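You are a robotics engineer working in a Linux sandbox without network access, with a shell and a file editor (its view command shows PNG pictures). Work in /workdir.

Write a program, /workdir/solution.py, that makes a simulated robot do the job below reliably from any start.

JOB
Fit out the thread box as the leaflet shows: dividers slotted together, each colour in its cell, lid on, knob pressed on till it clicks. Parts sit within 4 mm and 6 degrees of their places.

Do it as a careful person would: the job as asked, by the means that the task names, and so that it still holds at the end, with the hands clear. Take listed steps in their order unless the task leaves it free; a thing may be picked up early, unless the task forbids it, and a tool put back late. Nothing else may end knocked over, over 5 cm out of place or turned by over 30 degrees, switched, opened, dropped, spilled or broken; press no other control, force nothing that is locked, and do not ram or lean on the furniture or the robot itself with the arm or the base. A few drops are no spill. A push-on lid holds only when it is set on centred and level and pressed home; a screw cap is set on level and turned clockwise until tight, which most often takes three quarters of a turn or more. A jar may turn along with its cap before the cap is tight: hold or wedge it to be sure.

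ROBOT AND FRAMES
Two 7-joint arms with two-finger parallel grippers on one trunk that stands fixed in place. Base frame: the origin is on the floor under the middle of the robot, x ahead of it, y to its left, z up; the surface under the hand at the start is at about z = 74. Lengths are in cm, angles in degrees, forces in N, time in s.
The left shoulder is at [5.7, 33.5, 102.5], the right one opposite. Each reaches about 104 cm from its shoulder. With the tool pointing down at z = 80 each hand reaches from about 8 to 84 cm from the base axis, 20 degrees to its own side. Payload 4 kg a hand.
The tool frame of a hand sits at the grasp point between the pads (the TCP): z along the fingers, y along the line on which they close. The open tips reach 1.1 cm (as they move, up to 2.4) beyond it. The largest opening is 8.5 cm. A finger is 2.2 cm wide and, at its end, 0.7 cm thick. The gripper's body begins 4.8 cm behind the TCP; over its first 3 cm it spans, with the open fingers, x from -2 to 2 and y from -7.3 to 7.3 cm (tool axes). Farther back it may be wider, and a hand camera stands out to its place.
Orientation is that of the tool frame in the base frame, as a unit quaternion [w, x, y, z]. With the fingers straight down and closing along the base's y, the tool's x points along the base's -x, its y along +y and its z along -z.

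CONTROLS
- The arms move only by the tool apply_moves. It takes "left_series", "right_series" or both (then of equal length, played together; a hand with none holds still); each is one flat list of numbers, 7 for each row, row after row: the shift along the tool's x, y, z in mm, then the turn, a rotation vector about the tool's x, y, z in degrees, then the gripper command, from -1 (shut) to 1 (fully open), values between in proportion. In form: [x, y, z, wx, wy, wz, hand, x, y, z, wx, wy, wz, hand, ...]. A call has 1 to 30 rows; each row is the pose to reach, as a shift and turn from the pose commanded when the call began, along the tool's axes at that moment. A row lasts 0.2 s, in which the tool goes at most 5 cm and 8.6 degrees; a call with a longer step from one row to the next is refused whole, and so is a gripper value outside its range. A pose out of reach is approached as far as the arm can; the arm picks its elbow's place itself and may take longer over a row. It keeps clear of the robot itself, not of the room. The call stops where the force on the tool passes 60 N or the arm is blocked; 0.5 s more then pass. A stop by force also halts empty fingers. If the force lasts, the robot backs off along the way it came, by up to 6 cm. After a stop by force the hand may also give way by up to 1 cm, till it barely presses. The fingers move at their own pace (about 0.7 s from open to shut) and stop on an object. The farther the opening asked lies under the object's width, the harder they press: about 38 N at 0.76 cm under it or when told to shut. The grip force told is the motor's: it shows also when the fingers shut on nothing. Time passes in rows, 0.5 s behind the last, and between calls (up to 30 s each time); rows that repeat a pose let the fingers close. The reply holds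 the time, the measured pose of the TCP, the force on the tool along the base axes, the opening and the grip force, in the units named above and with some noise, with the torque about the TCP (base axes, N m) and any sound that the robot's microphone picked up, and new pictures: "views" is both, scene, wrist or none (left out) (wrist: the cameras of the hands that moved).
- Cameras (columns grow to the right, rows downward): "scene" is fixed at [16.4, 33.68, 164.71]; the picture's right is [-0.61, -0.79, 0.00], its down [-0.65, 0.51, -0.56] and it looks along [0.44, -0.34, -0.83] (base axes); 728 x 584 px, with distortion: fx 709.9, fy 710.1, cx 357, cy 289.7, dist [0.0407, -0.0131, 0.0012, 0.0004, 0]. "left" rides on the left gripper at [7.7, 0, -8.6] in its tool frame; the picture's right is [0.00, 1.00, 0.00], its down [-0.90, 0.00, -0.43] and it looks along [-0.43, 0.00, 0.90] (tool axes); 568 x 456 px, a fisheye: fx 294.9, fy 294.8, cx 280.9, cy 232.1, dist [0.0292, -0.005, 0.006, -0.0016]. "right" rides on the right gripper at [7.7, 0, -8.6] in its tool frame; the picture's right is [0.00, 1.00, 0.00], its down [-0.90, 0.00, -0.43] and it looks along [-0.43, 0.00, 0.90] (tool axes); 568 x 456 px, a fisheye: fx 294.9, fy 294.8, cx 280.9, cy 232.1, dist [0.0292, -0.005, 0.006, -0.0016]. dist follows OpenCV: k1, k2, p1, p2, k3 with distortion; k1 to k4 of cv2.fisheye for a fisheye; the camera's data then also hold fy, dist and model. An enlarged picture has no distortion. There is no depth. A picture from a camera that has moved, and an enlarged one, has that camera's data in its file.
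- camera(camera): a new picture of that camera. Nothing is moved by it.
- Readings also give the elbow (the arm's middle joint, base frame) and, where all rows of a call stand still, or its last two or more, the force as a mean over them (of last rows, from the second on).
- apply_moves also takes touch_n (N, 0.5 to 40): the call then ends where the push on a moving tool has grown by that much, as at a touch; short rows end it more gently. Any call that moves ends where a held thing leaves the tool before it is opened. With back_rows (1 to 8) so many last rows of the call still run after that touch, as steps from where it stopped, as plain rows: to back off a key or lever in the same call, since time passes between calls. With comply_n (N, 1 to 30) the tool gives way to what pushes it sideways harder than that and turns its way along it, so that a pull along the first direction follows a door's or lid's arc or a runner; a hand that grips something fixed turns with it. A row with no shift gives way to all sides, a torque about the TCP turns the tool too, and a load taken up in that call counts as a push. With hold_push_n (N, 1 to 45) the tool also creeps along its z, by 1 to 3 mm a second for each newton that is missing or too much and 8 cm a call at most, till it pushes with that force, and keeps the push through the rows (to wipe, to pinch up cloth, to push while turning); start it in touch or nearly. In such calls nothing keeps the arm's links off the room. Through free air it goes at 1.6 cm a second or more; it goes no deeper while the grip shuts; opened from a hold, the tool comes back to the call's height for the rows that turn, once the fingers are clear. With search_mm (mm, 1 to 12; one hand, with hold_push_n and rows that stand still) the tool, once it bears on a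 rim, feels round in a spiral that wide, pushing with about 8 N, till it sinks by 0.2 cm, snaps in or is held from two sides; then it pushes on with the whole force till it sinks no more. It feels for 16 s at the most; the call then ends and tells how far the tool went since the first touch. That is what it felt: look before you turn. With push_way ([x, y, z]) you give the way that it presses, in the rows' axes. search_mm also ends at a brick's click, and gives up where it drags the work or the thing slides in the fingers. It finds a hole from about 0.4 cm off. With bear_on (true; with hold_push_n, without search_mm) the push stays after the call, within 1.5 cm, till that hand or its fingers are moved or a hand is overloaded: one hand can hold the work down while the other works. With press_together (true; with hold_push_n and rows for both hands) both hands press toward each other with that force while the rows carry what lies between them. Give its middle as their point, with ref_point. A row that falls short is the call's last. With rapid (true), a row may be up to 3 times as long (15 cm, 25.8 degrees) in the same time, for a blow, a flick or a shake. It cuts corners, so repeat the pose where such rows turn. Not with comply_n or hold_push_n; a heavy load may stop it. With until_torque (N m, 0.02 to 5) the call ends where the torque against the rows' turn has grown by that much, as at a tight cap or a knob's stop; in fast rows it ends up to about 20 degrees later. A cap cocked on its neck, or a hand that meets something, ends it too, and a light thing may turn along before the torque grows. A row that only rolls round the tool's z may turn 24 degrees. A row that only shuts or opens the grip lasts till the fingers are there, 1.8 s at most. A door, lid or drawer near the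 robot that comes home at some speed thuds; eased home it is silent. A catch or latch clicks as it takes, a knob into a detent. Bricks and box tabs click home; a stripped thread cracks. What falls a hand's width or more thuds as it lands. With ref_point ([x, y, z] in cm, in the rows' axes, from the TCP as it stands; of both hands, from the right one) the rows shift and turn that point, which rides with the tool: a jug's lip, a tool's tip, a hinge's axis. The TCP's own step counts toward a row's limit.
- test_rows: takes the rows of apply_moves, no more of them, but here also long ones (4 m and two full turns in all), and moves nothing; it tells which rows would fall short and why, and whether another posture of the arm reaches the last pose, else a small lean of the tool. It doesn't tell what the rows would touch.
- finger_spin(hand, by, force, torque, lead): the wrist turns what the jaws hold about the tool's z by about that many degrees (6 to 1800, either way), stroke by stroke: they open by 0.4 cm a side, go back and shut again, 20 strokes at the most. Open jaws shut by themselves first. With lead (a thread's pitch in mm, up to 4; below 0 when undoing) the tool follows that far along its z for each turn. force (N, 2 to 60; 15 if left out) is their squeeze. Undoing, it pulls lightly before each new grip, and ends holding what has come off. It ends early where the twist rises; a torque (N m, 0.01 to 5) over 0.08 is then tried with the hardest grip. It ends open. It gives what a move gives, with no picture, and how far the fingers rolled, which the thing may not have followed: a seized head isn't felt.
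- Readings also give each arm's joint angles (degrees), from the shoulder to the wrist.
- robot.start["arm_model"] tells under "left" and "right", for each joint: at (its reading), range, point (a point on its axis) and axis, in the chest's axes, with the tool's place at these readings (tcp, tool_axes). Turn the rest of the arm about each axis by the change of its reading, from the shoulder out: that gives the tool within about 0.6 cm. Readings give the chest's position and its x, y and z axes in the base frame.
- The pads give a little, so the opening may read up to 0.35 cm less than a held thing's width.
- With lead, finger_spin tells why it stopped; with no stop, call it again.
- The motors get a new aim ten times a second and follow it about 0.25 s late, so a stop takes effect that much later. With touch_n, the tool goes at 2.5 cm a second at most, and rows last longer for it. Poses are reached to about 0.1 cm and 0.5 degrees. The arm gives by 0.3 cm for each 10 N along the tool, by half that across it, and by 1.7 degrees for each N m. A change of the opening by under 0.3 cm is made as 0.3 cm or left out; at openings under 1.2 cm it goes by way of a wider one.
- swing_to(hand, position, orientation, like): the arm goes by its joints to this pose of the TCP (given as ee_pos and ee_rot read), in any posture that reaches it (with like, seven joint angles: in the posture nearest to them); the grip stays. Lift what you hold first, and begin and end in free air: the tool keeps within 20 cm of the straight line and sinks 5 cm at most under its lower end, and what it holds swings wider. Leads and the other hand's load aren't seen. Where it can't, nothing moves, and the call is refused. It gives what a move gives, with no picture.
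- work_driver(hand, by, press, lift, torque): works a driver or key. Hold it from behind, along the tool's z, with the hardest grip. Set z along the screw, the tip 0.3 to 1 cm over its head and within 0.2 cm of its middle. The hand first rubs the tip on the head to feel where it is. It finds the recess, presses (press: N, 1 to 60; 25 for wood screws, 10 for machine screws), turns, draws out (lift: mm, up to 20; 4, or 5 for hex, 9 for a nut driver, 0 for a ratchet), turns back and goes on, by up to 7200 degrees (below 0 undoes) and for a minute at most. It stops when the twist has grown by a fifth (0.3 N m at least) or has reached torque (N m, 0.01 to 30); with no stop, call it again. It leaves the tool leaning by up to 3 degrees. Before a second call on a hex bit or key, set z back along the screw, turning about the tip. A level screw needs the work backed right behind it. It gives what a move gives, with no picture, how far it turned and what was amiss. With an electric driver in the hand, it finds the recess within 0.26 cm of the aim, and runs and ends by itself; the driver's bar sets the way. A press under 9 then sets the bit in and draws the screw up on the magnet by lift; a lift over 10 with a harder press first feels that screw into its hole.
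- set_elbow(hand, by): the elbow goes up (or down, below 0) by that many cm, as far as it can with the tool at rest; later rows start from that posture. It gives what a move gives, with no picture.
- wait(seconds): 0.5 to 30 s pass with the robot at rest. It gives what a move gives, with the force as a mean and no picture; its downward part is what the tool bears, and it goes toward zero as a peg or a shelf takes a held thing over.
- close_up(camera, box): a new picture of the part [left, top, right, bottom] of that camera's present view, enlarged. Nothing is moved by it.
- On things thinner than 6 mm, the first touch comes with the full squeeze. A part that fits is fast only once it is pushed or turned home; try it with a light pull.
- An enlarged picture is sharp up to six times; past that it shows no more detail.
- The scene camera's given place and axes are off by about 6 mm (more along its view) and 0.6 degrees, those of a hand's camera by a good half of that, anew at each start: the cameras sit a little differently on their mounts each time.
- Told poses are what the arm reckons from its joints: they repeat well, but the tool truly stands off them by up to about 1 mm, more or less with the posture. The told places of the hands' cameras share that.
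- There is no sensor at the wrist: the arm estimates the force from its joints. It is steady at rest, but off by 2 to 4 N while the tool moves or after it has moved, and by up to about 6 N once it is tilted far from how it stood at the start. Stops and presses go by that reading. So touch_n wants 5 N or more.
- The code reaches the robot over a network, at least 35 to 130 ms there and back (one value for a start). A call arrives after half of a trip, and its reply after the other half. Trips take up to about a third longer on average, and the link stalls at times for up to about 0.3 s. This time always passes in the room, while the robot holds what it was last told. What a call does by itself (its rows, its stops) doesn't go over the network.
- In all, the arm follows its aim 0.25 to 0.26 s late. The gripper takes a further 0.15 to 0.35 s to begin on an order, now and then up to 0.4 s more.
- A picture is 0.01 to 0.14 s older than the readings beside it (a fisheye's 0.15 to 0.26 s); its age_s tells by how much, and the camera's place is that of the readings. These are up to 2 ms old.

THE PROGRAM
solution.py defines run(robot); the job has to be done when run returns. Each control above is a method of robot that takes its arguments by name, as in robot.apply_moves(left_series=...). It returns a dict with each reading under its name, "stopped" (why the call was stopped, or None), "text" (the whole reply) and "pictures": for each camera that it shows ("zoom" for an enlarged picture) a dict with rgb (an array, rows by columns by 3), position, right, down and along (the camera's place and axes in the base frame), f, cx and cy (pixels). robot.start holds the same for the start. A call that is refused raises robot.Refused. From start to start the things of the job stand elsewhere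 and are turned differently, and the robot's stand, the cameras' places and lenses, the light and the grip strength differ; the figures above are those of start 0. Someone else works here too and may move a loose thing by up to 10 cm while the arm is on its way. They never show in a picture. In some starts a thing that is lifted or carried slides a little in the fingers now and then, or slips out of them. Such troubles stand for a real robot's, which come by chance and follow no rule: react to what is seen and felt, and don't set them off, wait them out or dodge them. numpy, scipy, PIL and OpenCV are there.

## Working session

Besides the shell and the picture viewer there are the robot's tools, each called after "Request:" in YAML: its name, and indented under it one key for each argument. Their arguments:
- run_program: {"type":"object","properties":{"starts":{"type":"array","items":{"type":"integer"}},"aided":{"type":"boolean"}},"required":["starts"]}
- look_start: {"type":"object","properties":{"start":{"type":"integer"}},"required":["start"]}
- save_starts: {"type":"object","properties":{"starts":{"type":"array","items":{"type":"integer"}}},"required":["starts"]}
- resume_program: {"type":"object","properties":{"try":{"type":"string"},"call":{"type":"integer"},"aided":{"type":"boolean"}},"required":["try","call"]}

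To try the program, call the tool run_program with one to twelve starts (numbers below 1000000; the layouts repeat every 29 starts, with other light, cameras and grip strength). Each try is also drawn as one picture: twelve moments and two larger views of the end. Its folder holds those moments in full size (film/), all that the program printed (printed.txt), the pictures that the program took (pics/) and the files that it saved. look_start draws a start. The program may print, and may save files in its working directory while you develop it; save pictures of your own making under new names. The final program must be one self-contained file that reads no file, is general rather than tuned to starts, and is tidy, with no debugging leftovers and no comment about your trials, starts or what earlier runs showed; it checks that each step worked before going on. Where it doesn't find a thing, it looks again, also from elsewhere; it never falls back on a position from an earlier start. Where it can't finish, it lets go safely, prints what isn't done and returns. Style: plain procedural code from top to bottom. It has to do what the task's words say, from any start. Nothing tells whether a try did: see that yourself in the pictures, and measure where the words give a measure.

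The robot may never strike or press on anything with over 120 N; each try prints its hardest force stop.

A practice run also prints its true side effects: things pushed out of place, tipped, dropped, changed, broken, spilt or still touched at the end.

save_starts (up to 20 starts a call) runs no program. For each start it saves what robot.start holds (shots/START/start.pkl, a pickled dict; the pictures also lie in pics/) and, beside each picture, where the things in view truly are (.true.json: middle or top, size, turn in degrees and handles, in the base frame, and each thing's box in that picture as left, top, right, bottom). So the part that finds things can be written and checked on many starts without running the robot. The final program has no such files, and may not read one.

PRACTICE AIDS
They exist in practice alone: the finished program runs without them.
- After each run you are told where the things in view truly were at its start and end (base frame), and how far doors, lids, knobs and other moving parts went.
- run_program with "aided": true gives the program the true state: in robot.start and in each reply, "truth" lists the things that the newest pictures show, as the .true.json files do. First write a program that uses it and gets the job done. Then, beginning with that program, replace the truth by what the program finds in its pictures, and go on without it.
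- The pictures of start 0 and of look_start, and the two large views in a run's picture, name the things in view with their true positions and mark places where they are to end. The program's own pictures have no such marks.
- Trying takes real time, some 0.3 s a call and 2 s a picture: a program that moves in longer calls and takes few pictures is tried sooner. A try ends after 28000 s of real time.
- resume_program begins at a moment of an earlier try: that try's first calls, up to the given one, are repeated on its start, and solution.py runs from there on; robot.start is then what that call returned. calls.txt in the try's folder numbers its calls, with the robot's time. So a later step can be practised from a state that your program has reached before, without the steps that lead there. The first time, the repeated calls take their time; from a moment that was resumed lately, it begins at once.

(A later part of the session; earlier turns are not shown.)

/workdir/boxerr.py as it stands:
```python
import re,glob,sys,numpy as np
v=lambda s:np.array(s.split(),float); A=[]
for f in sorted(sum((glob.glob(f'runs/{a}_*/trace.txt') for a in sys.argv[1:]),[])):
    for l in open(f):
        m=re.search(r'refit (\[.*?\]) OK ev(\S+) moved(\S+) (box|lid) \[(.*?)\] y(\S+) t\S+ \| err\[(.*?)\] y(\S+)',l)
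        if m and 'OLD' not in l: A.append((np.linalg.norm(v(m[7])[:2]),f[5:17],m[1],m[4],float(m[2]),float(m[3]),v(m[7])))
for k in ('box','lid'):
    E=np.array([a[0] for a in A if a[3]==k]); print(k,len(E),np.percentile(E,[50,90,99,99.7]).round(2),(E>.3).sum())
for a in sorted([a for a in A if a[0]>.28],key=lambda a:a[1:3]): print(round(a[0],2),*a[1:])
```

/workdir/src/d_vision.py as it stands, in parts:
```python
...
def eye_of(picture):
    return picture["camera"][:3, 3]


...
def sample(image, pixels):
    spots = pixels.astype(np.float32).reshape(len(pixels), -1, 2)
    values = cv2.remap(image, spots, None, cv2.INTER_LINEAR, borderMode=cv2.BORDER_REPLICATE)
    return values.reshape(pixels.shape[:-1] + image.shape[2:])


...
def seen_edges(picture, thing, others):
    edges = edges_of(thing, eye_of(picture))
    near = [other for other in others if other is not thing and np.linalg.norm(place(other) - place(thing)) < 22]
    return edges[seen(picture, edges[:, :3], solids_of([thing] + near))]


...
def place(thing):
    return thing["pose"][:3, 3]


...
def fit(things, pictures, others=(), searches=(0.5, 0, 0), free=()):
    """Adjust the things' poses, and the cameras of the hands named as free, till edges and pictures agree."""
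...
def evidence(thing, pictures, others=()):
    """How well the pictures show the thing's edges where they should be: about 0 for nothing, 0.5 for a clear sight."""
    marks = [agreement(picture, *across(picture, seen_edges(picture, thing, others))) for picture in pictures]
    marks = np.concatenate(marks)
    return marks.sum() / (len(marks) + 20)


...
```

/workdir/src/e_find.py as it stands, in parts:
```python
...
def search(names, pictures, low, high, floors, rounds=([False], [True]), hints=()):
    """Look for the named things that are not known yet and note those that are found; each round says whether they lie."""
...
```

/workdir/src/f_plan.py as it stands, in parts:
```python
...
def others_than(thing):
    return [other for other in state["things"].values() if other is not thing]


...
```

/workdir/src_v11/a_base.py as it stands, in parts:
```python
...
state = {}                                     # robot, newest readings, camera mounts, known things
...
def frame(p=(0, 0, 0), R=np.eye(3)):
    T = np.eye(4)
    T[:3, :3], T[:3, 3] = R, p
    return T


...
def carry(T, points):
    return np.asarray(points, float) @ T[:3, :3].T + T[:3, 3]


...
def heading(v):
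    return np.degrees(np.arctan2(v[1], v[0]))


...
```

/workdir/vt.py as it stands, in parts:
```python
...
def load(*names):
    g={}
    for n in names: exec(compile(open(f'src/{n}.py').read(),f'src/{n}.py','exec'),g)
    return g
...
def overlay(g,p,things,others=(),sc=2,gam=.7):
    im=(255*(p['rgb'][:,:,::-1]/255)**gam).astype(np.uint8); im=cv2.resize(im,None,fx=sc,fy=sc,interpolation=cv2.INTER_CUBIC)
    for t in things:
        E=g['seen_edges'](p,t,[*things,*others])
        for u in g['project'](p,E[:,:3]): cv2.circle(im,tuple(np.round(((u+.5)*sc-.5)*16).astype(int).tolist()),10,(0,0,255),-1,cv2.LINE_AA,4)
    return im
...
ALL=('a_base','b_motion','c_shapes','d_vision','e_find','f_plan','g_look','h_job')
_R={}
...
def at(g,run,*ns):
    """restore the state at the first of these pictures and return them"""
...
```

```bash
cd /workdir && cat vt.py; cat src/dev_log.py; python3 boxerr.py '03?' '04?'
```

```text
# offline helpers for vision tests
import sys,pickle,glob,time,cv2,numpy as np
def load(*names):
    g={}
    for n in names: exec(compile(open(f'src/{n}.py').read(),f'src/{n}.py','exec'),g)
    return g
def pics_of(g,L):
    P=[]
    for l in L:
        h=l['hand']; x,y,z,w=g['Rotation'].from_matrix(l['tool'][:3,:3]).as_quat()
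        g['state']['reply']={h+'_ee_rot':(w,x,y,z),h+'_ee_pos':l['tool'][:3,3],h+'_finger_gap':l['gap']}; o=g['OTHER'][h]; g['state']['reply'].update({o+'_ee_rot':(0,1,0,0),o+'_ee_pos':(34,31*g['SIDE'][o],106),o+'_finger_gap':8.5})
        P.append(g['picture_from'](l['pic'],h))
    return P
def survey_log(s):
    return pickle.load(open(sorted(glob.glob(f'runs/*_start{s}/log.pkl'))[-1],'rb'))
def truth_of(L):
    T={}
    for l in L:
        for t in l['truth'] or []: T[t['name']+(str(round(t['centre'][0])) if 'div' in t['name'] else '')]=t
    return T
def overlay(g,p,things,others=(),sc=2,gam=.7):
    im=(255*(p['rgb'][:,:,::-1]/255)**gam).astype(np.uint8); im=cv2.resize(im,None,fx=sc,fy=sc,interpolation=cv2.INTER_CUBIC)
    for t in things:
        E=g['seen_edges'](p,t,[*things,*others])
        for u in g['project'](p,E[:,:3]): cv2.circle(im,tuple(np.round(((u+.5)*sc-.5)*16).astype(int).tolist()),10,(0,0,255),-1,cv2.LINE_AA,4)
    return im
def crop(g,p,things,c,half=4.5,size=260,others=(),draw=True):
    u=g['project'](p,np.array([c],float))[0]; r=half*p['focal'][0]/np.linalg.norm(g['eye_of'](p)-c); s=size/2/r
    M=np.array([[s,0,size/2-s*u[0]],[0,s,size/2-s*u[1]]])
    im=cv2.warpAffine((255*(p['rgb'][:,:,::-1]/255)**.7).astype(np.uint8),M,(size,size),flags=cv2.INTER_CUBIC)
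    for t in things if draw else []:
        E=g['seen_edges'](p,t,[*things,*others])
        for v in g['project'](p,E[:,:3]): cv2.circle(im,tuple(np.round((M@[*v,1])*16).astype(int).tolist()),10,(0,0,255),-1,cv2.LINE_AA,4)
    return im
ALL=('a_base','b_motion','c_shapes','d_vision','e_find','f_plan','g_look','h_job')
_R={}
def rec_of(run):
    if run not in _R: _R[run]=pickle.load(open(f'runs/{run}/rec.pkl','rb'))
    return _R[run]
def at(g,run,*ns):
    """restore the state at the first of these pictures and return them"""
    R=rec_of(run); P=[]; files=sorted(glob.glob(f'runs/{run}/pics/*.png'),key=lambda f:int(f.split('/')[-1].split('_')[0]))[-len(R['rec']):]
    for n in ns[::-1]:
        i,r=next((i,r) for i,r in enumerate(R['rec']) if r['n']==n)
        g['state'].update(pickle.loads(r['state']),reply=r['reply'],ground=R['ground'])
        assert r['hand'] in files[i] or 'zoom' in files[i],(files[i],r['hand'])
        p=g['picture_from'](dict(r['data'],rgb=cv2.imread(files[i])[:,:,::-1].copy()),r['hand']); p['truth']=r['reply'].get('truth'); p['n']=n; P.insert(0,p)
    return P
def true_thing(g,P,name,near):
    k=g['kind_of'](name); off={'box':2.8,'lid':3.6}.get(k,0)
    C=[v for p in P for v in p['truth'] or [] if (name+' reel'==v['name'] if k=='reel' else k in v['name'] and not(k=='lid' and 'knob' in v['name']))]
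    v=min(C,key=lambda v:np.linalg.norm(near-v['centre']))
    return dict(kind=k,pose=g['frame'](np.array(v['centre'])-[0,0,off],g['turn']((0,0,v['yaw']))@g['turn']((v['tilt'],0,0))))

import sys as _sys, pickle as _pickle, time as _time, traceback as _tb
np.set_printoptions(precision=2,suppress=True,linewidth=250)
_log=open('trace.txt','w'); _call=call; _n=[0]; _truth={}; _rec=[]
def note(*a): print(*a,file=_log,flush=True)
def call(name,**kw):
    r=_call(name,**kw); _n[0]+=1
    if name in('camera','close_up'):
        if r.get('truth') is not None: _truth[kw['camera']]=(_n[0],r['truth'])
        return r
    hand=kw.get('hand') or ('left' if 'left_series' in kw else 'right' if 'right_series' in kw else state.get('_h','left')); state['_h']=hand
    T=tool(hand); f=_sys._getframe(1); st=[]
    while f and len(st)<6:
        if f.f_code.co_name not in('send','move','w','<module>','run','next_step','_run_code','_run_module_as_main'): st.append(f.f_code.co_name)
        f=f.f_back
    o={k:v for k,v in kw.items() if k not in('left_series','right_series','position','orientation','like','hand','push_way')}
    note(f"#{_n[0]} t{r['time_s']:.0f} {'<'.join(st[:2])} {hand[0]} n{len(kw.get(hand+'_series',[]))//7} {o or ''} p{r[hand+'_ee_pos']} y{heading(np.cross(Z,T[:3,1])):.0f}p{np.degrees(np.arcsin(T[2,0])):.0f}r{np.degrees(np.arcsin(T[2,1])):.0f} F{r[hand+'_ft_force']} g{gap(hand)}/{r[hand+'_grasp_force']:.0f} q{[round(v) for v in r[hand+'_joint angles']]} e{r[hand+'_elbow'][1]:.0f}"+(f" d{10*(T[:3,3]-state['_goal'][:3,3]).round(2)}{turn_vector(T[:3,:3]@state['_goal'][:3,:3].T).round(1)}" if name=='apply_moves' else ''), r['stopped'] or '', ' '.join(l for l in r['text'].split('\n') if l and not l.startswith(('time_s','left','right','chest','stopped'))))
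    return r
_send=send
_cfg=eval(open('/workdir/inject.txt').read()); _drop={}
def send(hand,poses,**o):
    state['_goal']=poses[-1]; L=state['load']
    if L and L['hand']==hand and L['name'] in _drop and not o:
        k=_drop[L['name']]; _drop[L['name']]-=len(poses)
        if k<len(poses):
            del _drop[L['name']]; poses=(poses+[poses[-1]]*4)[:min(k+4,30)]; S=inverse(tool(hand)); rows=[]
            for i,T in enumerate(poses):
                s=S@T; rows+=[*(10*s[:3,3]),*turn_vector(s[:3,:3]),(gap(hand)+.9)/4.25-1 if i>=k else state['opening'][hand]/4.25-1]
            note('INJECT',L['name']); call('apply_moves',**{hand+'_series':[float(v) for v in rows]}); return _send(hand,[tool(hand)]*4)
    return _send(hand,poses,**o)
_nd=not_done
def not_done(): return _nd() if any(n in _cfg.get('only',ORDER) for n in _nd()) or _sys._getframe(1).f_code.co_name not in('work','finish') else []
MOST_SETBACKS=_cfg.get('setbacks',MOST_SETBACKS)
def _cmp(name,t):
    k=t['kind']; c=carry(t['pose'],(0,0,{'box':2.8,'lid':3.6}.get(k,0)))
    s=f"{name} {c} y{heading(t['pose'][:3,0]):.1f} t{tilt_of(t):.1f}"
    C=[(n,v) for n,tr in _truth.values() for v in tr if (name+' reel'==v['name'] if k=='reel' else k in v['name'] and not(k=='lid' and 'knob' in v['name']))]
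    if C:
        C=[x for x in C if x[0]>=_n[0]-1] or C
        n,v=min(C,key=lambda x:np.linalg.norm(c-x[1]['centre'])+(1e-3*(_n[0]-x[0])))
        s+=f" | err{c-v['centre']} y{v['yaw']} t{v['tilt']}"+(' OLD' if n<_n[0]-1 else '')
    return s
_photo=photo
def photo(hand,target=None,span=15):
    p=_photo(hand,target,span); p['n']=_n[0]; key=hand if p['bend'] is not None else 'zoom'
    _rec.append(dict(n=_n[0],hand=hand,reply={k:v for k,v in state['reply'].items() if k not in('pictures','text')},data={k:v for k,v in state['reply']['pictures'][key].items() if k!='rgb'},
       state=_pickle.dumps({k:v for k,v in state.items() if k not in('robot','reply','ground')})))
    return p
_refit=refit
def refit(name,pictures,play=None,free=()):
    t=state['things'][name]; b=t['pose']; ok=_refit(name,pictures,play,free)
    if len(pictures)<5 or not ok: note('   refit',[p['n'] for p in pictures][:3],'OK' if ok else 'FAILED',f"ev{evidence(t,pictures,state['things'].values()):.2f} moved{np.linalg.norm(t['pose'][:3,3]-b[:3,3]):.2f}",_cmp(name,t))
    return ok
_rh=refit_hold
def refit_hold(pictures):
    L=state['load']; b=L['hold']; pre=_cmp(L['name'],L['thing']); e0=evidence(L['thing'],pictures,state['things'].values()); r=_rh(pictures)
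    note('   hold',[p['n'] for p in pictures],f"ev{e0:.2f}>{evidence(L['thing'],pictures,state['things'].values()):.2f} d{L['hold'][:3,3]-b[:3,3]}{turn_vector(L['hold'][:3,:3]@b[:3,:3].T)} before",pre.split('|')[-1],'after',_cmp(L['name'],L['thing']))
    return r
_cf=confirm
def confirm(name,pictures):
    ok=_cf(name,pictures); t=state['things'][name]
    note('   confirm',ok,in_place(name),f"ev{evidence(t,pictures,state['things'].values()):.2f}",_cmp(name,t)); return ok
_ts=take_stock
def take_stock(*a):
    _ts(*a); note('STOCK',[n for n in NAMES if n not in state['things']],'missing; wall',state['wall'])
    for n,t in state['things'].items(): (_n[0]<60 or not stands(t)) and note('    ',_cmp(n,t),f"ev{t['evidence']:.2f}")
_mp=make_plan
def make_plan(name,aside=False):
    p=_mp(name,aside); note(f"PLAN {name} {p['hand']} cost {p['cost']:.1f} final {p['final']} from",_cmp(name,p['thing'])) if p else note('PLAN none',name); return p
_in=inspect
def inspect(name):
    n0=_n[0]
    try: _in(name)
    finally: t=state['things'].get(name); note(f'INSPECT {n0}',*([_cmp(name,t),f"ev{t['evidence']:.2f}"] if t else [name,'none']))
_lm=label_marks
def label_marks(*a):
    r=_lm(*a); note('   label',np.array(r)); return r
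_S=Setback.__init__
def _si(self,*a): _S(self,*a); note('SETBACK',*a)
Setback.__init__=_si
_ns=next_step; _steps={}
def next_step():
    _steps[_n[0]]=_pickle.dumps({k:v for k,v in state.items() if k not in('robot','reply')}); note('STEP at',_n[0]); _ns()
_run=run
def run(robot):
    t0=_time.time(); rng=np.random.default_rng(int(abs(sum(robot.start['left_ee_pos']))*1000)+_cfg.get('seed',0))
    _drop.update({n:int(rng.integers(*_cfg['rows'])) for n in _cfg.get('drop',[]) if rng.random()<_cfg.get('p',1)})
    try:
        if robot.start['time_s']>1:
            robot.start.setdefault('arm_model',_pickle.load(open('/workdir/shots/3/start.pkl','rb'))['arm_model']); n,s=_pickle.load(open('/workdir/resume.pkl','rb')); _n[0]=n; state.update(_pickle.loads(s),robot=robot,reply=robot.start); exec(_cfg.get('pre','')); work(False); finish()
        else: _run(robot)
    except Exception: note(_tb.format_exc()); print(_tb.format_exc()[-600:])
    note('END',round(_time.time()-t0),'s',round(_time.process_time()),'cpu'); _pickle.dump(dict(rec=_rec,steps=_steps,ground=state.get('ground')),open('rec.pkl','wb'))
box 1293 [0.08 0.16 0.52 0.72] 31
lid 151 [0.08 0.15 0.18 0.18] 0
0.76 031_start178 [238, 239] box 0.42 0.32 [ 0.73 -0.22  0.  ]
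0.51 031_start201 [56, 57] box 0.36 0.25 [ 0.51 -0.07  0.  ]
0.45 031_start201 [70, 71] box 0.44 0.07 [ 0.45 -0.02  0.  ]
0.52 032_start207 [131, 132] box 0.39 0.19 [-0.01  0.52  0.  ]
0.52 032_start207 [82, 83] box 0.38 0.25 [ 0.51 -0.08  0.  ]
0.76 034_start178 [163, 164] box 0.42 0.44 [ 0.74 -0.18  0.  ]
0.56 034_start179 [80, 81] box 0.4 0.24 [-0.09 -0.55  0.  ]
0.37 036_start291 [110, 111] box 0.36 0.15 [ 0.05 -0.37  0.  ]
0.49 036_start293 [84, 85] box 0.42 0.21 [ 0.49 -0.07  0.  ]
0.34 038_start305 [133, 134] box 0.36 0.14 [-0.04  0.34  0.  ]
0.32 038_start305 [83, 84] box 0.36 0.12 [ 0.24 -0.21  0.  ]
0.31 038_start308 [56, 57] box 0.39 0.14 [-0.08 -0.3   0.  ]
0.65 039_start322 [152, 153] box 0.36 0.33 [ 0.62 -0.2   0.  ]
0.33 039_start322 [264, 265] box 0.36 0.13 [ 0.04 -0.33  0.  ]
0.71 041_start351 [195, 196] box 0.38 0.35 [ 0.69 -0.17  0.  ]
0.59 041_start380 [185, 186] box 0.37 0.24 [ 0.57 -0.17  0.  ]
0.56 041_start380 [212, 213] box 0.38 0.16 [0.1  0.55 0.  ]
0.32 042_start409 [183, 184] box 0.43 0.14 [-0.31 -0.07  0.  ]
0.3 042_start409 [189, 190] box 0.41 0.03 [-0.3  -0.04  0.  ]
0.63 042_start416 [81, 82] box 0.36 0.28 [0.61 0.16 0.  ]
0.35 042_start418 [330, 331] box 0.43 0.38 [0.14 0.32 0.  ]
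0.43 042_start418 [95, 96] box 0.37 0.28 [-0.36 -0.24  0.  ]
0.31 042_start431 [48, 49] box 0.41 0.26 [-0.13 -0.28  0.  ]
0.39 042_start432 [132, 133] box 0.39 0.19 [-0.07  0.38  0.  ]
0.5 042_start432 [82, 83] box 0.39 0.14 [ 0.5  -0.07  0.  ]
0.75 048_start505 [439, 440] box 0.45 0.03 [0.18 0.73 0.  ]
1.13 048_start505 [445, 446] box 0.48 0.39 [0.17 1.12 0.  ]
0.67 048_start513 [104, 105] box 0.31 0.11 [-0.09 -0.66  0.  ]
0.56 048_start513 [118, 119] box 0.37 0.11 [-0.09 -0.55  0.  ]
0.63 048_start513 [81, 82] box 0.37 0.29 [-0.09 -0.62  0.  ]
0.47 048_start513 [94, 95] box 0.43 0.06 [-0.05 -0.47  0.  ]
```

```bash
cd /workdir && cat > w33.py <<'EOF'
import re,glob,sys,random,time
from vt import *
g=load(*ALL); globals().update(g); np.set_printoptions(precision=2,suppress=True,linewidth=200)
v=lambda s:np.array(s.split(),float); A=[]
for f in sorted(sum((glob.glob(f'runs/{a}_*/trace.txt') for a in ('03[6-9]','04?')),[])):
    for l in open(f):
        m=re.search(r'refit \[(\d+), (\d+)\] OK ev(\S+) moved(\S+) (box|lid) \[(.*?)\] y(\S+) t\S+ \| err\[(.*?)\] y(\S+)',l)
        if m and 'OLD' not in l and m[5]=='box': A.append((f.split('/')[1],int(m[1]),int(m[2]),np.linalg.norm(v(m[8])[:2]),v(m[6])-v(m[8]),float(m[9])))
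random.seed(1); bad=[a for a in A if a[3]>.28]; good=random.sample([a for a in A if a[3]<=.28],int(sys.argv[1]))
out=[]
for run,a,b,e0,true,yaw in bad+good:
    try: P=at(g,run,a,b)
    except Exception as e: print(run,a,'skip',repr(e)[:60]); continue
    if P[0]['hand']==P[1]['hand']: continue
    box=state['things']['box']; others=others_than(box); cams=[p['camera'] for p in P]; res=[]
    t0=time.process_time()
    for d in ((0,0),(.6,0),(-.6,0),(0,.6),(0,-.6)):
        for p,c in zip(P,cams): p['camera']=c
        T=box['pose']@frame((*d,0)); t=dict(box,pose=T)
        fit([t],P,others,(0.7,.25,0,0),[P[1]['hand']])
        err=(carry(t['pose'],(0,0,2.8))-true)[:2]
        res.append((evidence(t,P,others),evidence(t,P[:1],others),evidence(t,P[1:],others),np.linalg.norm(err)))
    res=np.array(res); k=res[:,0].argmax(); pre=np.linalg.norm((carry(box['pose'],(0,0,2.8))-true)[:2])
    out.append((e0>.28,res,pre))
    if e0>.28 or res[k,3]>.25: print(run,a,f'was{e0:.2f} pre{pre:.2f} now{res[0,3]:.2f} best{k} {res[k,3]:.2f} ev',res[:,0],'ev1',res[:,1],'err',res[:,3],f'{time.process_time()-t0:.1f}s',flush=True)
pickle.dump(out,open('w33.pkl','wb'))
EOF
export OMP_NUM_THREADS=1; time python3 w33.py 60
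```

```text
036_start291 110 was0.37 pre0.29 now0.38 best1 0.09 ev [0.36 0.45 0.36 0.45 0.37] ev1 [0.22 0.38 0.25 0.37 0.21] err [0.38 0.09 0.4  0.08 0.89] 0.4s
036_start293 84 was0.49 pre0.30 now0.50 best0 0.50 ev [0.45 0.39 0.31 0.38 0.45] ev1 [0.41 0.3  0.33 0.32 0.42] err [0.5  0.31 0.77 0.58 0.5 ] 0.5s
038_start305 83 was0.32 pre0.27 now0.32 best2 0.27 ev [0.38 0.34 0.41 0.37 0.38] ev1 [0.31 0.27 0.39 0.32 0.31] err [0.32 0.88 0.27 0.23 0.32] 0.4s
038_start305 133 was0.34 pre0.33 now0.34 best4 0.14 ev [0.36 0.35 0.39 0.27 0.39] ev1 [0.27 0.27 0.34 0.22 0.34] err [0.34 0.34 0.14 0.4  0.14] 0.5s
038_start308 56 was0.31 pre0.45 now0.32 best2 0.07 ev [0.4  0.33 0.45 0.45 0.4 ] ev1 [0.3  0.3  0.4  0.39 0.29] err [0.32 0.58 0.07 0.07 0.25] 0.5s
039_start322 152 was0.65 pre0.32 now0.65 best1 0.09 ev [0.37 0.44 0.28 0.36 0.37] ev1 [0.28 0.41 0.29 0.28 0.29] err [0.65 0.09 1.18 0.64 0.78] 0.5s
039_start322 264 was0.33 pre0.42 now0.33 best2 0.13 ev [0.36 0.36 0.44 0.3  0.44] ev1 [0.3  0.3  0.45 0.27 0.45] err [0.33 0.33 0.13 0.78 0.13] 0.5s
041_start351 195 was0.71 pre0.36 now0.71 best1 0.09 ev [0.38 0.44 0.3  0.35 0.28] ev1 [0.28 0.39 0.28 0.23 0.28] err [0.71 0.09 0.72 0.78 0.71] 0.4s
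041_start380 185 was0.59 pre0.36 now0.60 best1 0.06 ev [0.38 0.41 0.28 0.37 0.38] ev1 [0.33 0.4  0.29 0.33 0.33] err [0.6  0.06 1.22 0.6  0.6 ] 0.5s
041_start380 212 was0.56 pre0.42 now0.55 best1 0.07 ev [0.38 0.42 0.37 0.42 0.26] ev1 [0.34 0.42 0.31 0.42 0.24] err [0.55 0.07 0.3  0.07 1.02] 0.5s
042_start409 183 was0.32 pre0.18 now0.32 best4 0.32 ev [0.43 0.42 0.43 0.41 0.43] ev1 [0.41 0.41 0.41 0.41 0.41] err [0.32 0.32 0.32 0.32 0.32] 0.5s
042_start409 189 was0.30 pre0.32 now0.30 best4 0.29 ev [0.4  0.41 0.41 0.35 0.41] ev1 [0.35 0.35 0.35 0.28 0.36] err [0.3  0.3  0.32 0.59 0.29] 0.5s
042_start416 81 was0.63 pre0.35 now0.63 best1 0.04 ev [0.37 0.45 0.3  0.35 0.31] ev1 [0.28 0.43 0.31 0.24 0.28] err [0.63 0.04 0.82 0.85 0.63] 0.4s
042_start418 95 was0.43 pre0.15 now0.44 best3 0.26 ev [0.37 0.38 0.35 0.39 0.37] ev1 [0.34 0.36 0.34 0.36 0.34] err [0.44 0.27 0.43 0.26 0.44] 0.4s
042_start418 330 was0.35 pre0.03 now0.35 best0 0.35 ev [0.43 0.35 0.39 0.39 0.39] ev1 [0.26 0.16 0.21 0.2  0.19] err [0.35 0.56 0.11 0.13 0.12] 0.8s
042_start431 48 was0.31 pre0.05 now0.31 best2 0.30 ev [0.41 0.41 0.42 0.41 0.42] ev1 [0.38 0.39 0.39 0.39 0.39] err [0.31 0.32 0.3  0.32 0.3 ] 0.5s
042_start432 82 was0.50 pre0.51 now0.51 best2 0.03 ev [0.4  0.27 0.41 0.34 0.41] ev1 [0.38 0.3  0.39 0.38 0.38] err [0.51 1.09 0.03 0.51 0.51] 0.4s
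042_start432 132 was0.39 pre0.23 now0.39 best2 0.09 ev [0.39 0.36 0.44 0.31 0.44] ev1 [0.32 0.41 0.41 0.29 0.41] err [0.39 0.09 0.09 0.25 0.09] 0.4s
048_start505 439 was0.75 pre0.74 now0.75 best0 0.75 ev [0.45 0.41 0.4  0.37 0.35] ev1 [0.3  0.24 0.36 0.3  0.3 ] err [0.75 0.16 1.07 0.77 0.74] 0.8s
048_start505 445 was1.13 pre0.76 now1.13 best0 1.13 ev [0.48 0.43 0.38 0.38 0.36] ev1 [0.35 0.28 0.34 0.34 0.35] err [1.13 0.15 1.14 1.14 1.13] 0.8s
048_start513 81 was0.63 pre0.35 now0.62 best2 0.09 ev [0.37 0.32 0.45 0.31 0.38] ev1 [0.29 0.3  0.43 0.17 0.29] err [0.62 1.18 0.09 0.79 0.61] 0.5s
048_start513 94 was0.47 pre0.52 now0.47 best2 0.10 ev [0.43 0.35 0.45 0.43 0.43] ev1 [0.41 0.34 0.44 0.41 0.41] err [0.47 1.04 0.1  0.47 0.47] 0.5s
048_start513 104 was0.67 pre0.77 now0.67 best2 0.09 ev [0.31 0.32 0.46 0.26 0.32] ev1 [0.28 0.29 0.45 0.29 0.29] err [0.67 1.16 0.09 1.17 1.16] 0.5s
048_start513 118 was0.56 pre0.66 now0.55 best2 0.09 ev [0.37 0.35 0.45 0.33 0.37] ev1 [0.4  0.36 0.45 0.4  0.4 ] err [0.55 1.13 0.09 0.56 0.55] 0.5s
042_start409 336 was0.27 pre0.24 now0.27 best2 0.27 ev [0.4 0.4 0.4 0.4 0.4] ev1 [0.31 0.31 0.31 0.31 0.31] err [0.27 0.27 0.27 0.27 0.27] 0.7s
042_start417 214 was0.14 pre0.10 now0.14 best1 1.22 ev [0.46 0.47 0.47 0.47 0.47] ev1 [0.47 0.47 0.47 0.47 0.47] err [0.14 1.22 0.13 0.14 0.14] 0.5s
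real	0m50.675s
user	0m49.287s
sys	0m0.371s
```

```bash
cd /workdir && export OMP_NUM_THREADS=1 && (python3 w33.py 800 > o1.txt 2>&1 &) ; awk '/^#41[5-9] |^#42[0-9] /{f=1} f{print} /^#47[0-9] /{exit}' runs/048_start505/trace.txt | cut -c1-190 | grep -v "^#" | head -40
```

```text
   refit [417, 419] OK ev0.38 moved0.10 box [63.86 -7.02 76.8 ] y-90.9 t0.0
   refit [417, 419] OK ev0.41 moved0.07 red [69.49 -1.68 78.9 ] y104.1 t0.0
   confirm True True ev0.44 red [69.4  -1.66 78.9 ] y104.1 t0.0
   refit [417, 419] OK ev0.45 moved0.04 orange [69.19 -7.18 78.9 ] y134.1 t0.0
   confirm True True ev0.46 orange [69.14 -7.16 78.9 ] y134.1 t0.0
   refit [417, 419] OK ev0.43 moved0.06 yellow [ 69.16 -12.56  78.9 ] y134.1 t0.0
   confirm True True ev0.45 yellow [ 69.1  -12.53  78.9 ] y134.1 t0.0
   refit [417, 419] OK ev0.37 moved0.06 green [64.05 -1.62 78.9 ] y179.1 t0.0
   confirm True True ev0.38 green [63.99 -1.65 78.9 ] y179.1 t0.0
   refit [417, 419] OK ev0.41 moved0.06 blue [63.85 -7.09 78.9 ] y134.1 t0.0
   confirm True True ev0.42 blue [63.8  -7.08 78.9 ] y134.1 t0.0
   refit [417, 419] OK ev0.44 moved0.01 purple [ 63.8  -12.54  78.9 ] y-135.9 t0.0
   confirm True True ev0.45 purple [ 63.78 -12.53  78.9 ] y-135.9 t0.0
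   refit [417, 419] OK ev0.32 moved0.02 pink [58.47 -1.61 78.9 ] y-135.9 t0.0
   confirm True True ev0.33 pink [58.47 -1.59 78.9 ] y-135.9 t0.0
   refit [417, 419] OK ev0.35 moved0.08 white [58.51 -6.75 78.9 ] y44.1 t0.0
   confirm True True ev0.36 white [58.53 -6.8  78.9 ] y44.1 t0.0
   refit [417, 419] OK ev0.49 moved0.02 black [ 58.24 -12.39  78.9 ] y-135.9 t0.0
   confirm True True ev0.50 black [ 58.25 -12.36  78.9 ] y-135.9 t0.0
STEP at 419
PLAN lid right cost 0.9 final True from lid [ 73.11 -34.22  78.21] y-0.5 t0.2
   refit [425] OK ev0.55 moved0.05 lid [ 73.14 -34.21  78.24] y-0.6 t0.2
   refit [427] OK ev0.55 moved0.02 lid [ 73.13 -34.2   78.25] y-0.5 t0.3
STEP at 431
   refit [433, 434] OK ev0.48 moved0.74 box [64.   -6.29 76.8 ] y-90.5 t0.0
   hold [433, 434] ev0.31>0.40 d[-0.01  0.04 -0.04][ 0.39 -0.13 -0.47] before lid [63.83 -7.05 86.78] y-0.9 t0.3 after lid [63.9  -7.06 86.82] y-0.4 t0.2
   refit [439, 440] OK ev0.45 moved0.03 box [63.98 -6.27 76.8 ] y-90.8 t0.0 | err[0.18 0.73 0.  ] y-91.0 t0
   hold [439, 440] ev0.13>0.28 d[-0.33 -0.01  0.08][ 0.07 -1.9  -0.17] before  err[0.05 0.23 0.16] y-91.0 t5 after lid [64.04 -6.57 86.68] y-0.3 t2.0 | err[0.04 0.03 0.08] y-91.0 t5
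   refit [445, 446] OK ev0.48 moved0.39 box [63.97 -5.88 76.8 ] y-90.8 t0.0 | err[0.17 1.12 0.  ] y-91.0 t0
   hold [445, 446] ev0.21>0.40 d[-0.24 -0.06 -0.07][ 0.37 -2.77 -0.09] before  err[0.08 0.04 0.08] y-91.0 t3 after lid [63.95 -6.33 86.73] y-0.4 t2.6 | err[ 0.05 -0.03  0.13] y-91.0 t3
   refit [451, 452] OK ev0.35 moved1.17 box [64.07 -7.05 76.8 ] y-91.0 t0.0
   hold [451, 452] ev0.09>0.09 d[0. 0. 0.][0. 0. 0.] before lid [63.95 -5.87 86.76] y-90.8 t0.2 after lid [63.95 -5.87 86.76] y-90.8 t0.2
   refit [457, 458] OK ev0.62 moved0.20 lid [64.03 -7.02 79.62] y-90.9 t0.0
STEP at 458
STEP at 458
INSPECT 458 knob [ 48.9  -49.67  75.09] y-0.0 t0.0 ev0.49
PLAN knob right cost 0.6 final True from knob [ 48.9  -49.67  75.09] y-0.0 t0.0
   refit [469] OK ev0.43 moved0.06 knob [ 48.96 -49.69  75.1 ] y-0.0 t0.0
```

```bash
cd /workdir && sleep 500; cat o1.txt | tail -n +25 | cut -c1-200; ls -la w33.pkl; pgrep -f w33.py
```

```text
042_start409 336 was0.27 pre0.24 now0.27 best2 0.27 ev [0.4 0.4 0.4 0.4 0.4] ev1 [0.31 0.31 0.31 0.31 0.31] err [0.27 0.27 0.27 0.27 0.27] 0.7s
042_start417 214 was0.14 pre0.10 now0.14 best1 1.22 ev [0.46 0.47 0.47 0.47 0.47] ev1 [0.47 0.47 0.47 0.47 0.47] err [0.14 1.22 0.13 0.14 0.14] 0.5s
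048_start513 356 was0.05 pre0.03 now0.05 best1 1.05 ev [0.48 0.48 0.48 0.48 0.48] ev1 [0.48 0.47 0.48 0.48 0.48] err [0.05 1.05 0.05 0.05 0.05] 0.6s
042_start431 73 was0.25 pre0.22 now0.26 best0 0.26 ev [0.46 0.45 0.46 0.43 0.46] ev1 [0.4  0.4  0.39 0.39 0.4 ] err [0.26 0.26 0.25 0.26 0.26] 0.6s
042_start431 414 was0.26 pre0.05 now0.26 best0 0.26 ev [0.44 0.44 0.44 0.44 0.44] ev1 [0.35 0.35 0.35 0.35 0.35] err [0.26 0.26 0.26 0.28 0.27] 0.8s
038_start308 71 was0.26 pre0.31 now0.26 best3 0.26 ev [0.44 0.35 0.34 0.44 0.44] ev1 [0.44 0.37 0.31 0.44 0.44] err [0.26 0.7  0.42 0.26 0.26] 0.5s
042_start425 428 was0.08 pre0.07 now0.08 best4 0.26 ev [0.35 0.35 0.34 0.34 0.35] ev1 [0.29 0.29 0.29 0.29 0.28] err [0.08 0.08 0.08 0.08 0.26] 0.7s
042_start409 60 was0.27 pre0.16 now0.26 best1 0.26 ev [0.42 0.42 0.34 0.39 0.33] ev1 [0.39 0.39 0.28 0.38 0.27] err [0.26 0.26 1.   0.46 0.42] 0.5s
038_start309 870 was0.10 pre0.08 now0.10 best3 0.55 ev [0.42 0.42 0.42 0.44 0.42] ev1 [0.34 0.34 0.34 0.34 0.34] err [0.1  0.1  0.1  0.55 0.1 ] 0.8s
042_start431 182 was0.26 pre0.17 now0.26 best4 0.26 ev [0.37 0.37 0.37 0.37 0.37] ev1 [0.3 0.3 0.3 0.3 0.3] err [0.26 0.26 0.26 0.26 0.26] 0.6s
-rw-r--r-- 1 agent agent 18426 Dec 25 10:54 w33.pkl
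13578
```

```bash
cd /workdir && cat > w34.py <<'EOF'
import sys
from vt import *
g=load(*ALL); globals().update(g); np.set_printoptions(precision=2,suppress=True,linewidth=200)
run,a=sys.argv[1],int(sys.argv[2]); P=at(g,run,a,a+1)
box=state['things']['box']; others=others_than(box); cams=[p['camera'] for p in P]; rows=[]
for d in eval(sys.argv[3]):
    for p,c in zip(P,cams): p['camera']=c
    t=dict(box,pose=box['pose']@frame((*d,0)))
    fit([t],P,others,(0.7,.25,0,0),[P[1]['hand']])
    print(d,place(t),heading(t['pose'][:3,0]),evidence(t,P[:1],others),evidence(t,P[1:],others),[len(seen_edges(p,t,others)) for p in P])
    rows.append(np.hstack([cv2.resize(overlay(g,p,[t],others),(760,610)) for p in P]))
cv2.imwrite('view/a.png',np.vstack(rows))
EOF
export OMP_NUM_THREADS=1; python3 w34.py 042_start417 214 '[(0,0),(.6,0)]'
```

```text
(0, 0) [64.76  7.07 74.  ] -93.30558556025426 0.47129811687339584 0.43594420784145516 [201, 353]
(0.6, 0) [64.7   5.98 74.  ] -93.4178126271064 0.4747123739094366 0.4320547619496169 [288, 333]
```

View /workdir/view/a.png

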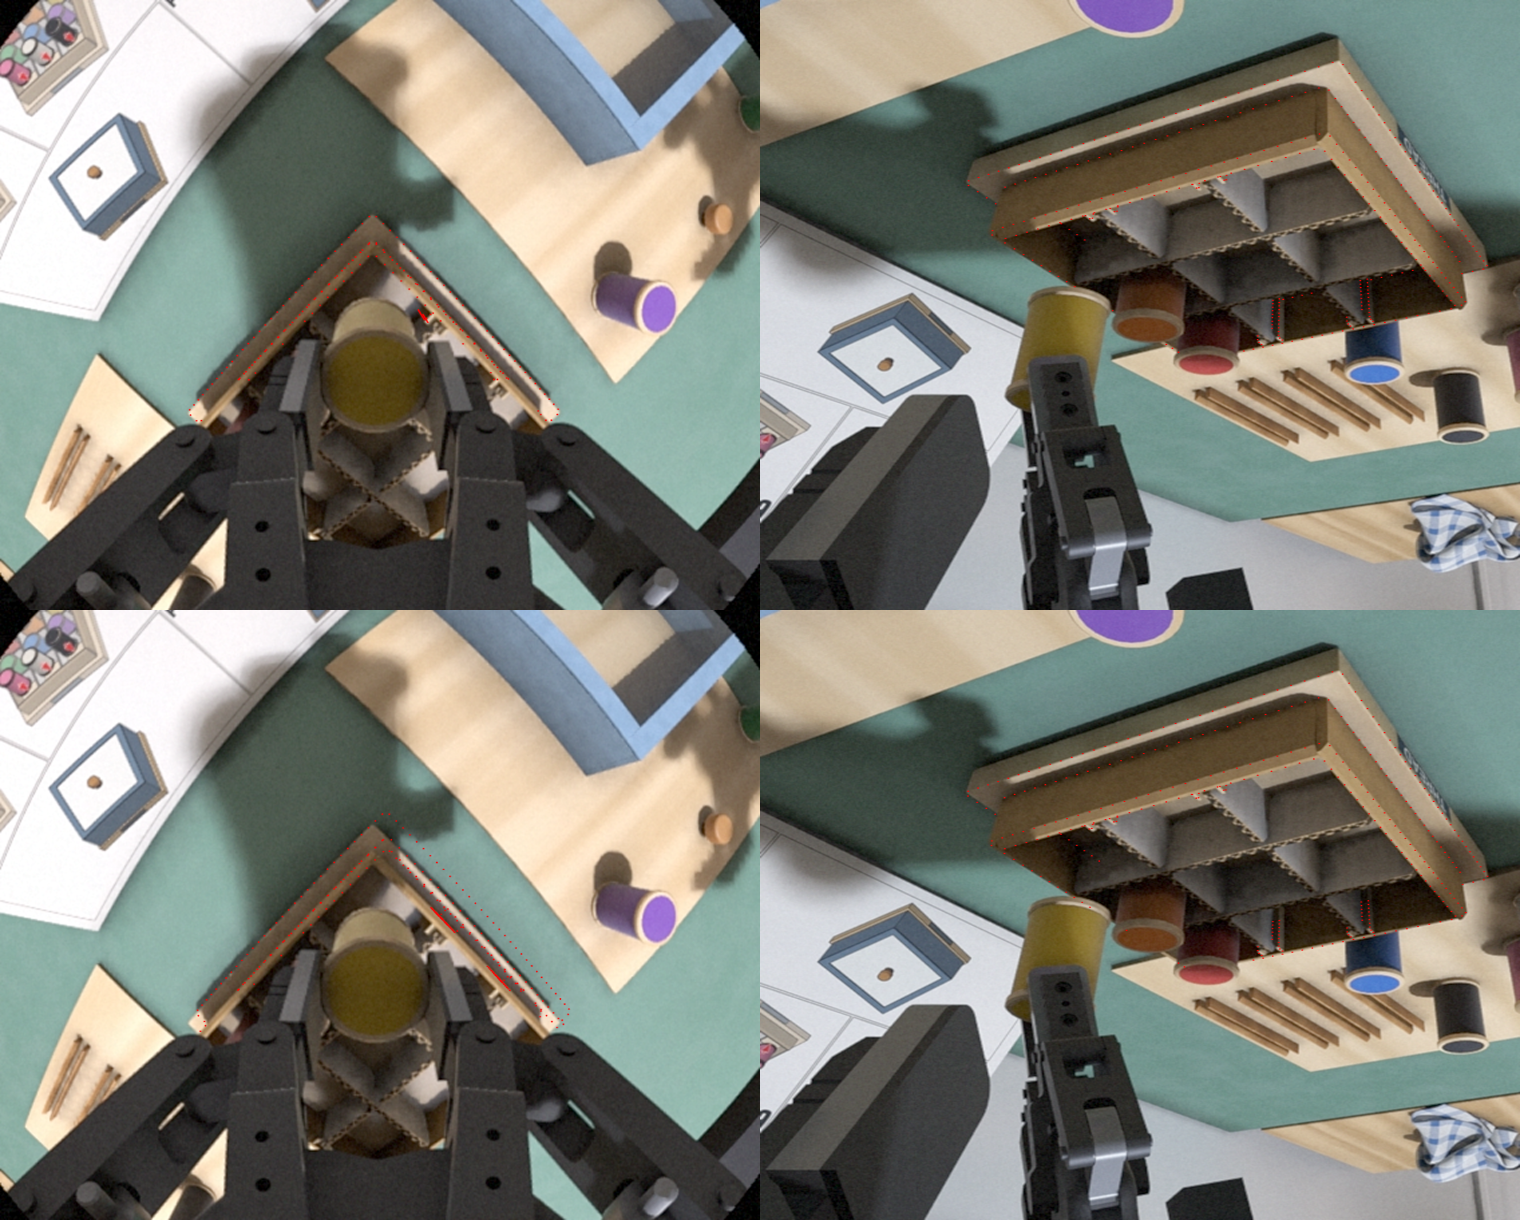

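```bash
cd /workdir && pkill -f w33.py; cat > w35.py <<'EOF'
import re,glob,sys,random,time
import vt
from vt import *
g=load(*ALL); globals().update(g); np.set_printoptions(precision=2,suppress=True,linewidth=200)
v=lambda s:np.array(s.split(),float); A=[]
for f in sorted(sum((glob.glob(f'runs/{a}_*/trace.txt') for a in ('03[6-9]','04?')),[])):
    for l in open(f):
        m=re.search(r'refit \[(\d+), (\d+)\] OK ev(\S+) moved(\S+) (box|lid) \[(.*?)\] y(\S+) t\S+ \| err\[(.*?)\] y(\S+)',l)
        if m and 'OLD' not in l and m[5]=='box': A.append((f.split('/')[1],int(m[1]),int(m[2]),np.linalg.norm(v(m[8])[:2]),v(m[6])-v(m[8]),float(m[9])))
part=int(sys.argv[1]); runs=sorted({a[0] for a in A})[part::2]; out=[]
for run,a,b,e0,true,yaw in [a for a in A if a[0] in runs]:
    if run not in vt._R: vt._R.clear()
    try: P=at(g,run,a,b)
    except Exception as e: continue
    if P[0]['hand']==P[1]['hand']: continue
    box=state['things']['box']; others=others_than(box); cams=[p['camera'] for p in P]; res=[]
    E=lambda t:np.linalg.norm((carry(t['pose'],(0,0,2.8))-true)[:2])
    for d in ((0,0),(.6,0),(-.6,0),(0,.6),(0,-.6)):
        for p,c in zip(P,cams): p['camera']=c
        t=dict(box,pose=box['pose']@frame((*d,0)))
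        fit([t],P,others,(0.7,.25,0,0))
        r=[evidence(t,P,others),E(t)]
        fit([t],P,others,(.25,0,0),[P[1]['hand']])
        res.append(r+[evidence(t,P,others),E(t),np.linalg.norm(eye_of(P[1])-cams[1][:3,3])])
    out.append((run,a,e0,E(box),state['load'] and state['load']['name'],np.array(res)))
pickle.dump(out,open(f'w35_{part}.pkl','wb'))
EOF
export OMP_NUM_THREADS=1; (python3 w35.py 0 > o1.txt 2>&1 &); time python3 w35.py 1; sleep 20; cat o1.txt; ls -la w35_*
```

```text
-rw-r--r-- 1 agent agent 114312 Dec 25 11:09 w35_1.pkl
real	5m53.132s
user	5m48.001s
sys	0m0.863s
```

```bash
cd /workdir && while pgrep -f w35.py >/dev/null; do sleep 5; done; cat > w36.py <<'EOF'
import pickle,numpy as np
np.set_printoptions(precision=2,suppress=True,linewidth=200)
O=pickle.load(open('w35_0.pkl','rb'))+pickle.load(open('w35_1.pkl','rb'))
def rep(t,E): print(f'{t:28s}',len(E),np.percentile(E,[50,90,99,99.7]).round(2),E.max().round(2),(E>.25).sum(),(E>.3).sum(),(E>.4).sum())
rep('old',np.array([o[2] for o in O])); rep('prior',np.array([o[3] for o in O]))
rep('first fixed',np.array([o[5][0,1] for o in O])); rep('first fixed+free',np.array([o[5][0,3] for o in O]))
for m in (0,.01,.02,.03):
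  K=[np.argmax(o[5][:,0]+m*(np.arange(5)==0)) for o in O]
  rep(f'fixed m{m}',np.array([o[5][k,1] for o,k in zip(O,K)])); rep(f'fixed m{m}+free',np.array([o[5][k,3] for o,k in zip(O,K)]))
for m in (.01,.02):
 for c in (0,.03,.06,.1):
  K=[np.argmax(o[5][:,2]-c*o[5][:,4]+m*(np.arange(5)==0)) for o in O]; rep(f'free m{m} c{c}',np.array([o[5][k,3] for o,k in zip(O,K)]))
K=[np.argmax(o[5][:,0]+.01*(np.arange(5)==0)) for o in O]
for o,k in zip(O,K):
  if o[5][k,3]>.28: print(o[0],o[1],f'old{o[2]:.2f} pre{o[3]:.2f}',o[4],k,*o[5].T)
EOF
python3 w36.py
```

```text
old                          805 [0.08 0.17 0.56 0.69] 1.13 30 24 14
prior                        805 [0.09 0.33 0.51 0.71] 0.77 138 107 32
first fixed                  805 [0.08 0.16 0.26 0.52] 0.68 9 7 6
first fixed+free             805 [0.08 0.16 0.3  0.55] 0.68 17 9 6
fixed m0                     805 [0.08 0.15 0.22 0.24] 0.26 3 0 0
fixed m0+free                805 [0.08 0.16 0.26 0.29] 0.32 10 2 0
fixed m0.01                  805 [0.08 0.15 0.22 0.25] 0.26 3 0 0
fixed m0.01+free             805 [0.08 0.16 0.26 0.29] 0.32 10 2 0
fixed m0.02                  805 [0.08 0.15 0.22 0.23] 0.26 2 0 0
fixed m0.02+free             805 [0.08 0.16 0.26 0.29] 0.32 10 2 0
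fixed m0.03                  805 [0.08 0.15 0.22 0.23] 0.26 2 0 0
fixed m0.03+free             805 [0.08 0.16 0.26 0.29] 0.32 10 2 0
free m0.01 c0                805 [0.08 0.16 0.26 0.29] 0.32 10 2 0
free m0.01 c0.03             805 [0.08 0.16 0.26 0.29] 0.32 10 2 0
free m0.01 c0.06             805 [0.08 0.16 0.26 0.29] 0.32 10 2 0
free m0.01 c0.1              805 [0.08 0.16 0.26 0.29] 0.32 10 2 0
free m0.02 c0                805 [0.08 0.16 0.26 0.29] 0.32 10 2 0
free m0.02 c0.03             805 [0.08 0.16 0.26 0.29] 0.32 10 2 0
free m0.02 c0.06             805 [0.08 0.16 0.26 0.29] 0.32 10 2 0
free m0.02 c0.1              805 [0.08 0.16 0.26 0.29] 0.32 10 2 0
039_start336 652 old0.13 pre0.12 second upper divider 0 [0.41 0.41 0.4  0.41 0.41] [0.26 0.26 0.26 0.26 0.26] [0.43 0.43 0.43 0.43 0.43] [0.29 0.29 0.29 0.29 0.29] [0.16 0.16 0.16 0.16 0.16]
042_start409 183 old0.32 pre0.18 yellow 0 [0.41 0.41 0.4  0.41 0.41] [0.19 0.19 0.18 0.19 0.19] [0.44 0.44 0.43 0.44 0.44] [0.32 0.32 0.32 0.32 0.32] [0.19 0.19 0.19 0.19 0.19]
042_start409 189 old0.30 pre0.32 None 0 [0.37 0.37 0.37 0.36 0.37] [0.18 0.18 0.18 0.2  0.18] [0.41 0.41 0.41 0.41 0.41] [0.3  0.3  0.29 0.3  0.29] [0.14 0.14 0.14 0.17 0.14]
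042_start431 48 old0.31 pre0.05 first lower divider 4 [0.31 0.31 0.28 0.32 0.33] [0.23 0.23 0.19 0.24 0.26] [0.42 0.42 0.42 0.42 0.42] [0.3 0.3 0.3 0.3 0.3] [0.24 0.24 0.24 0.23 0.23]
```

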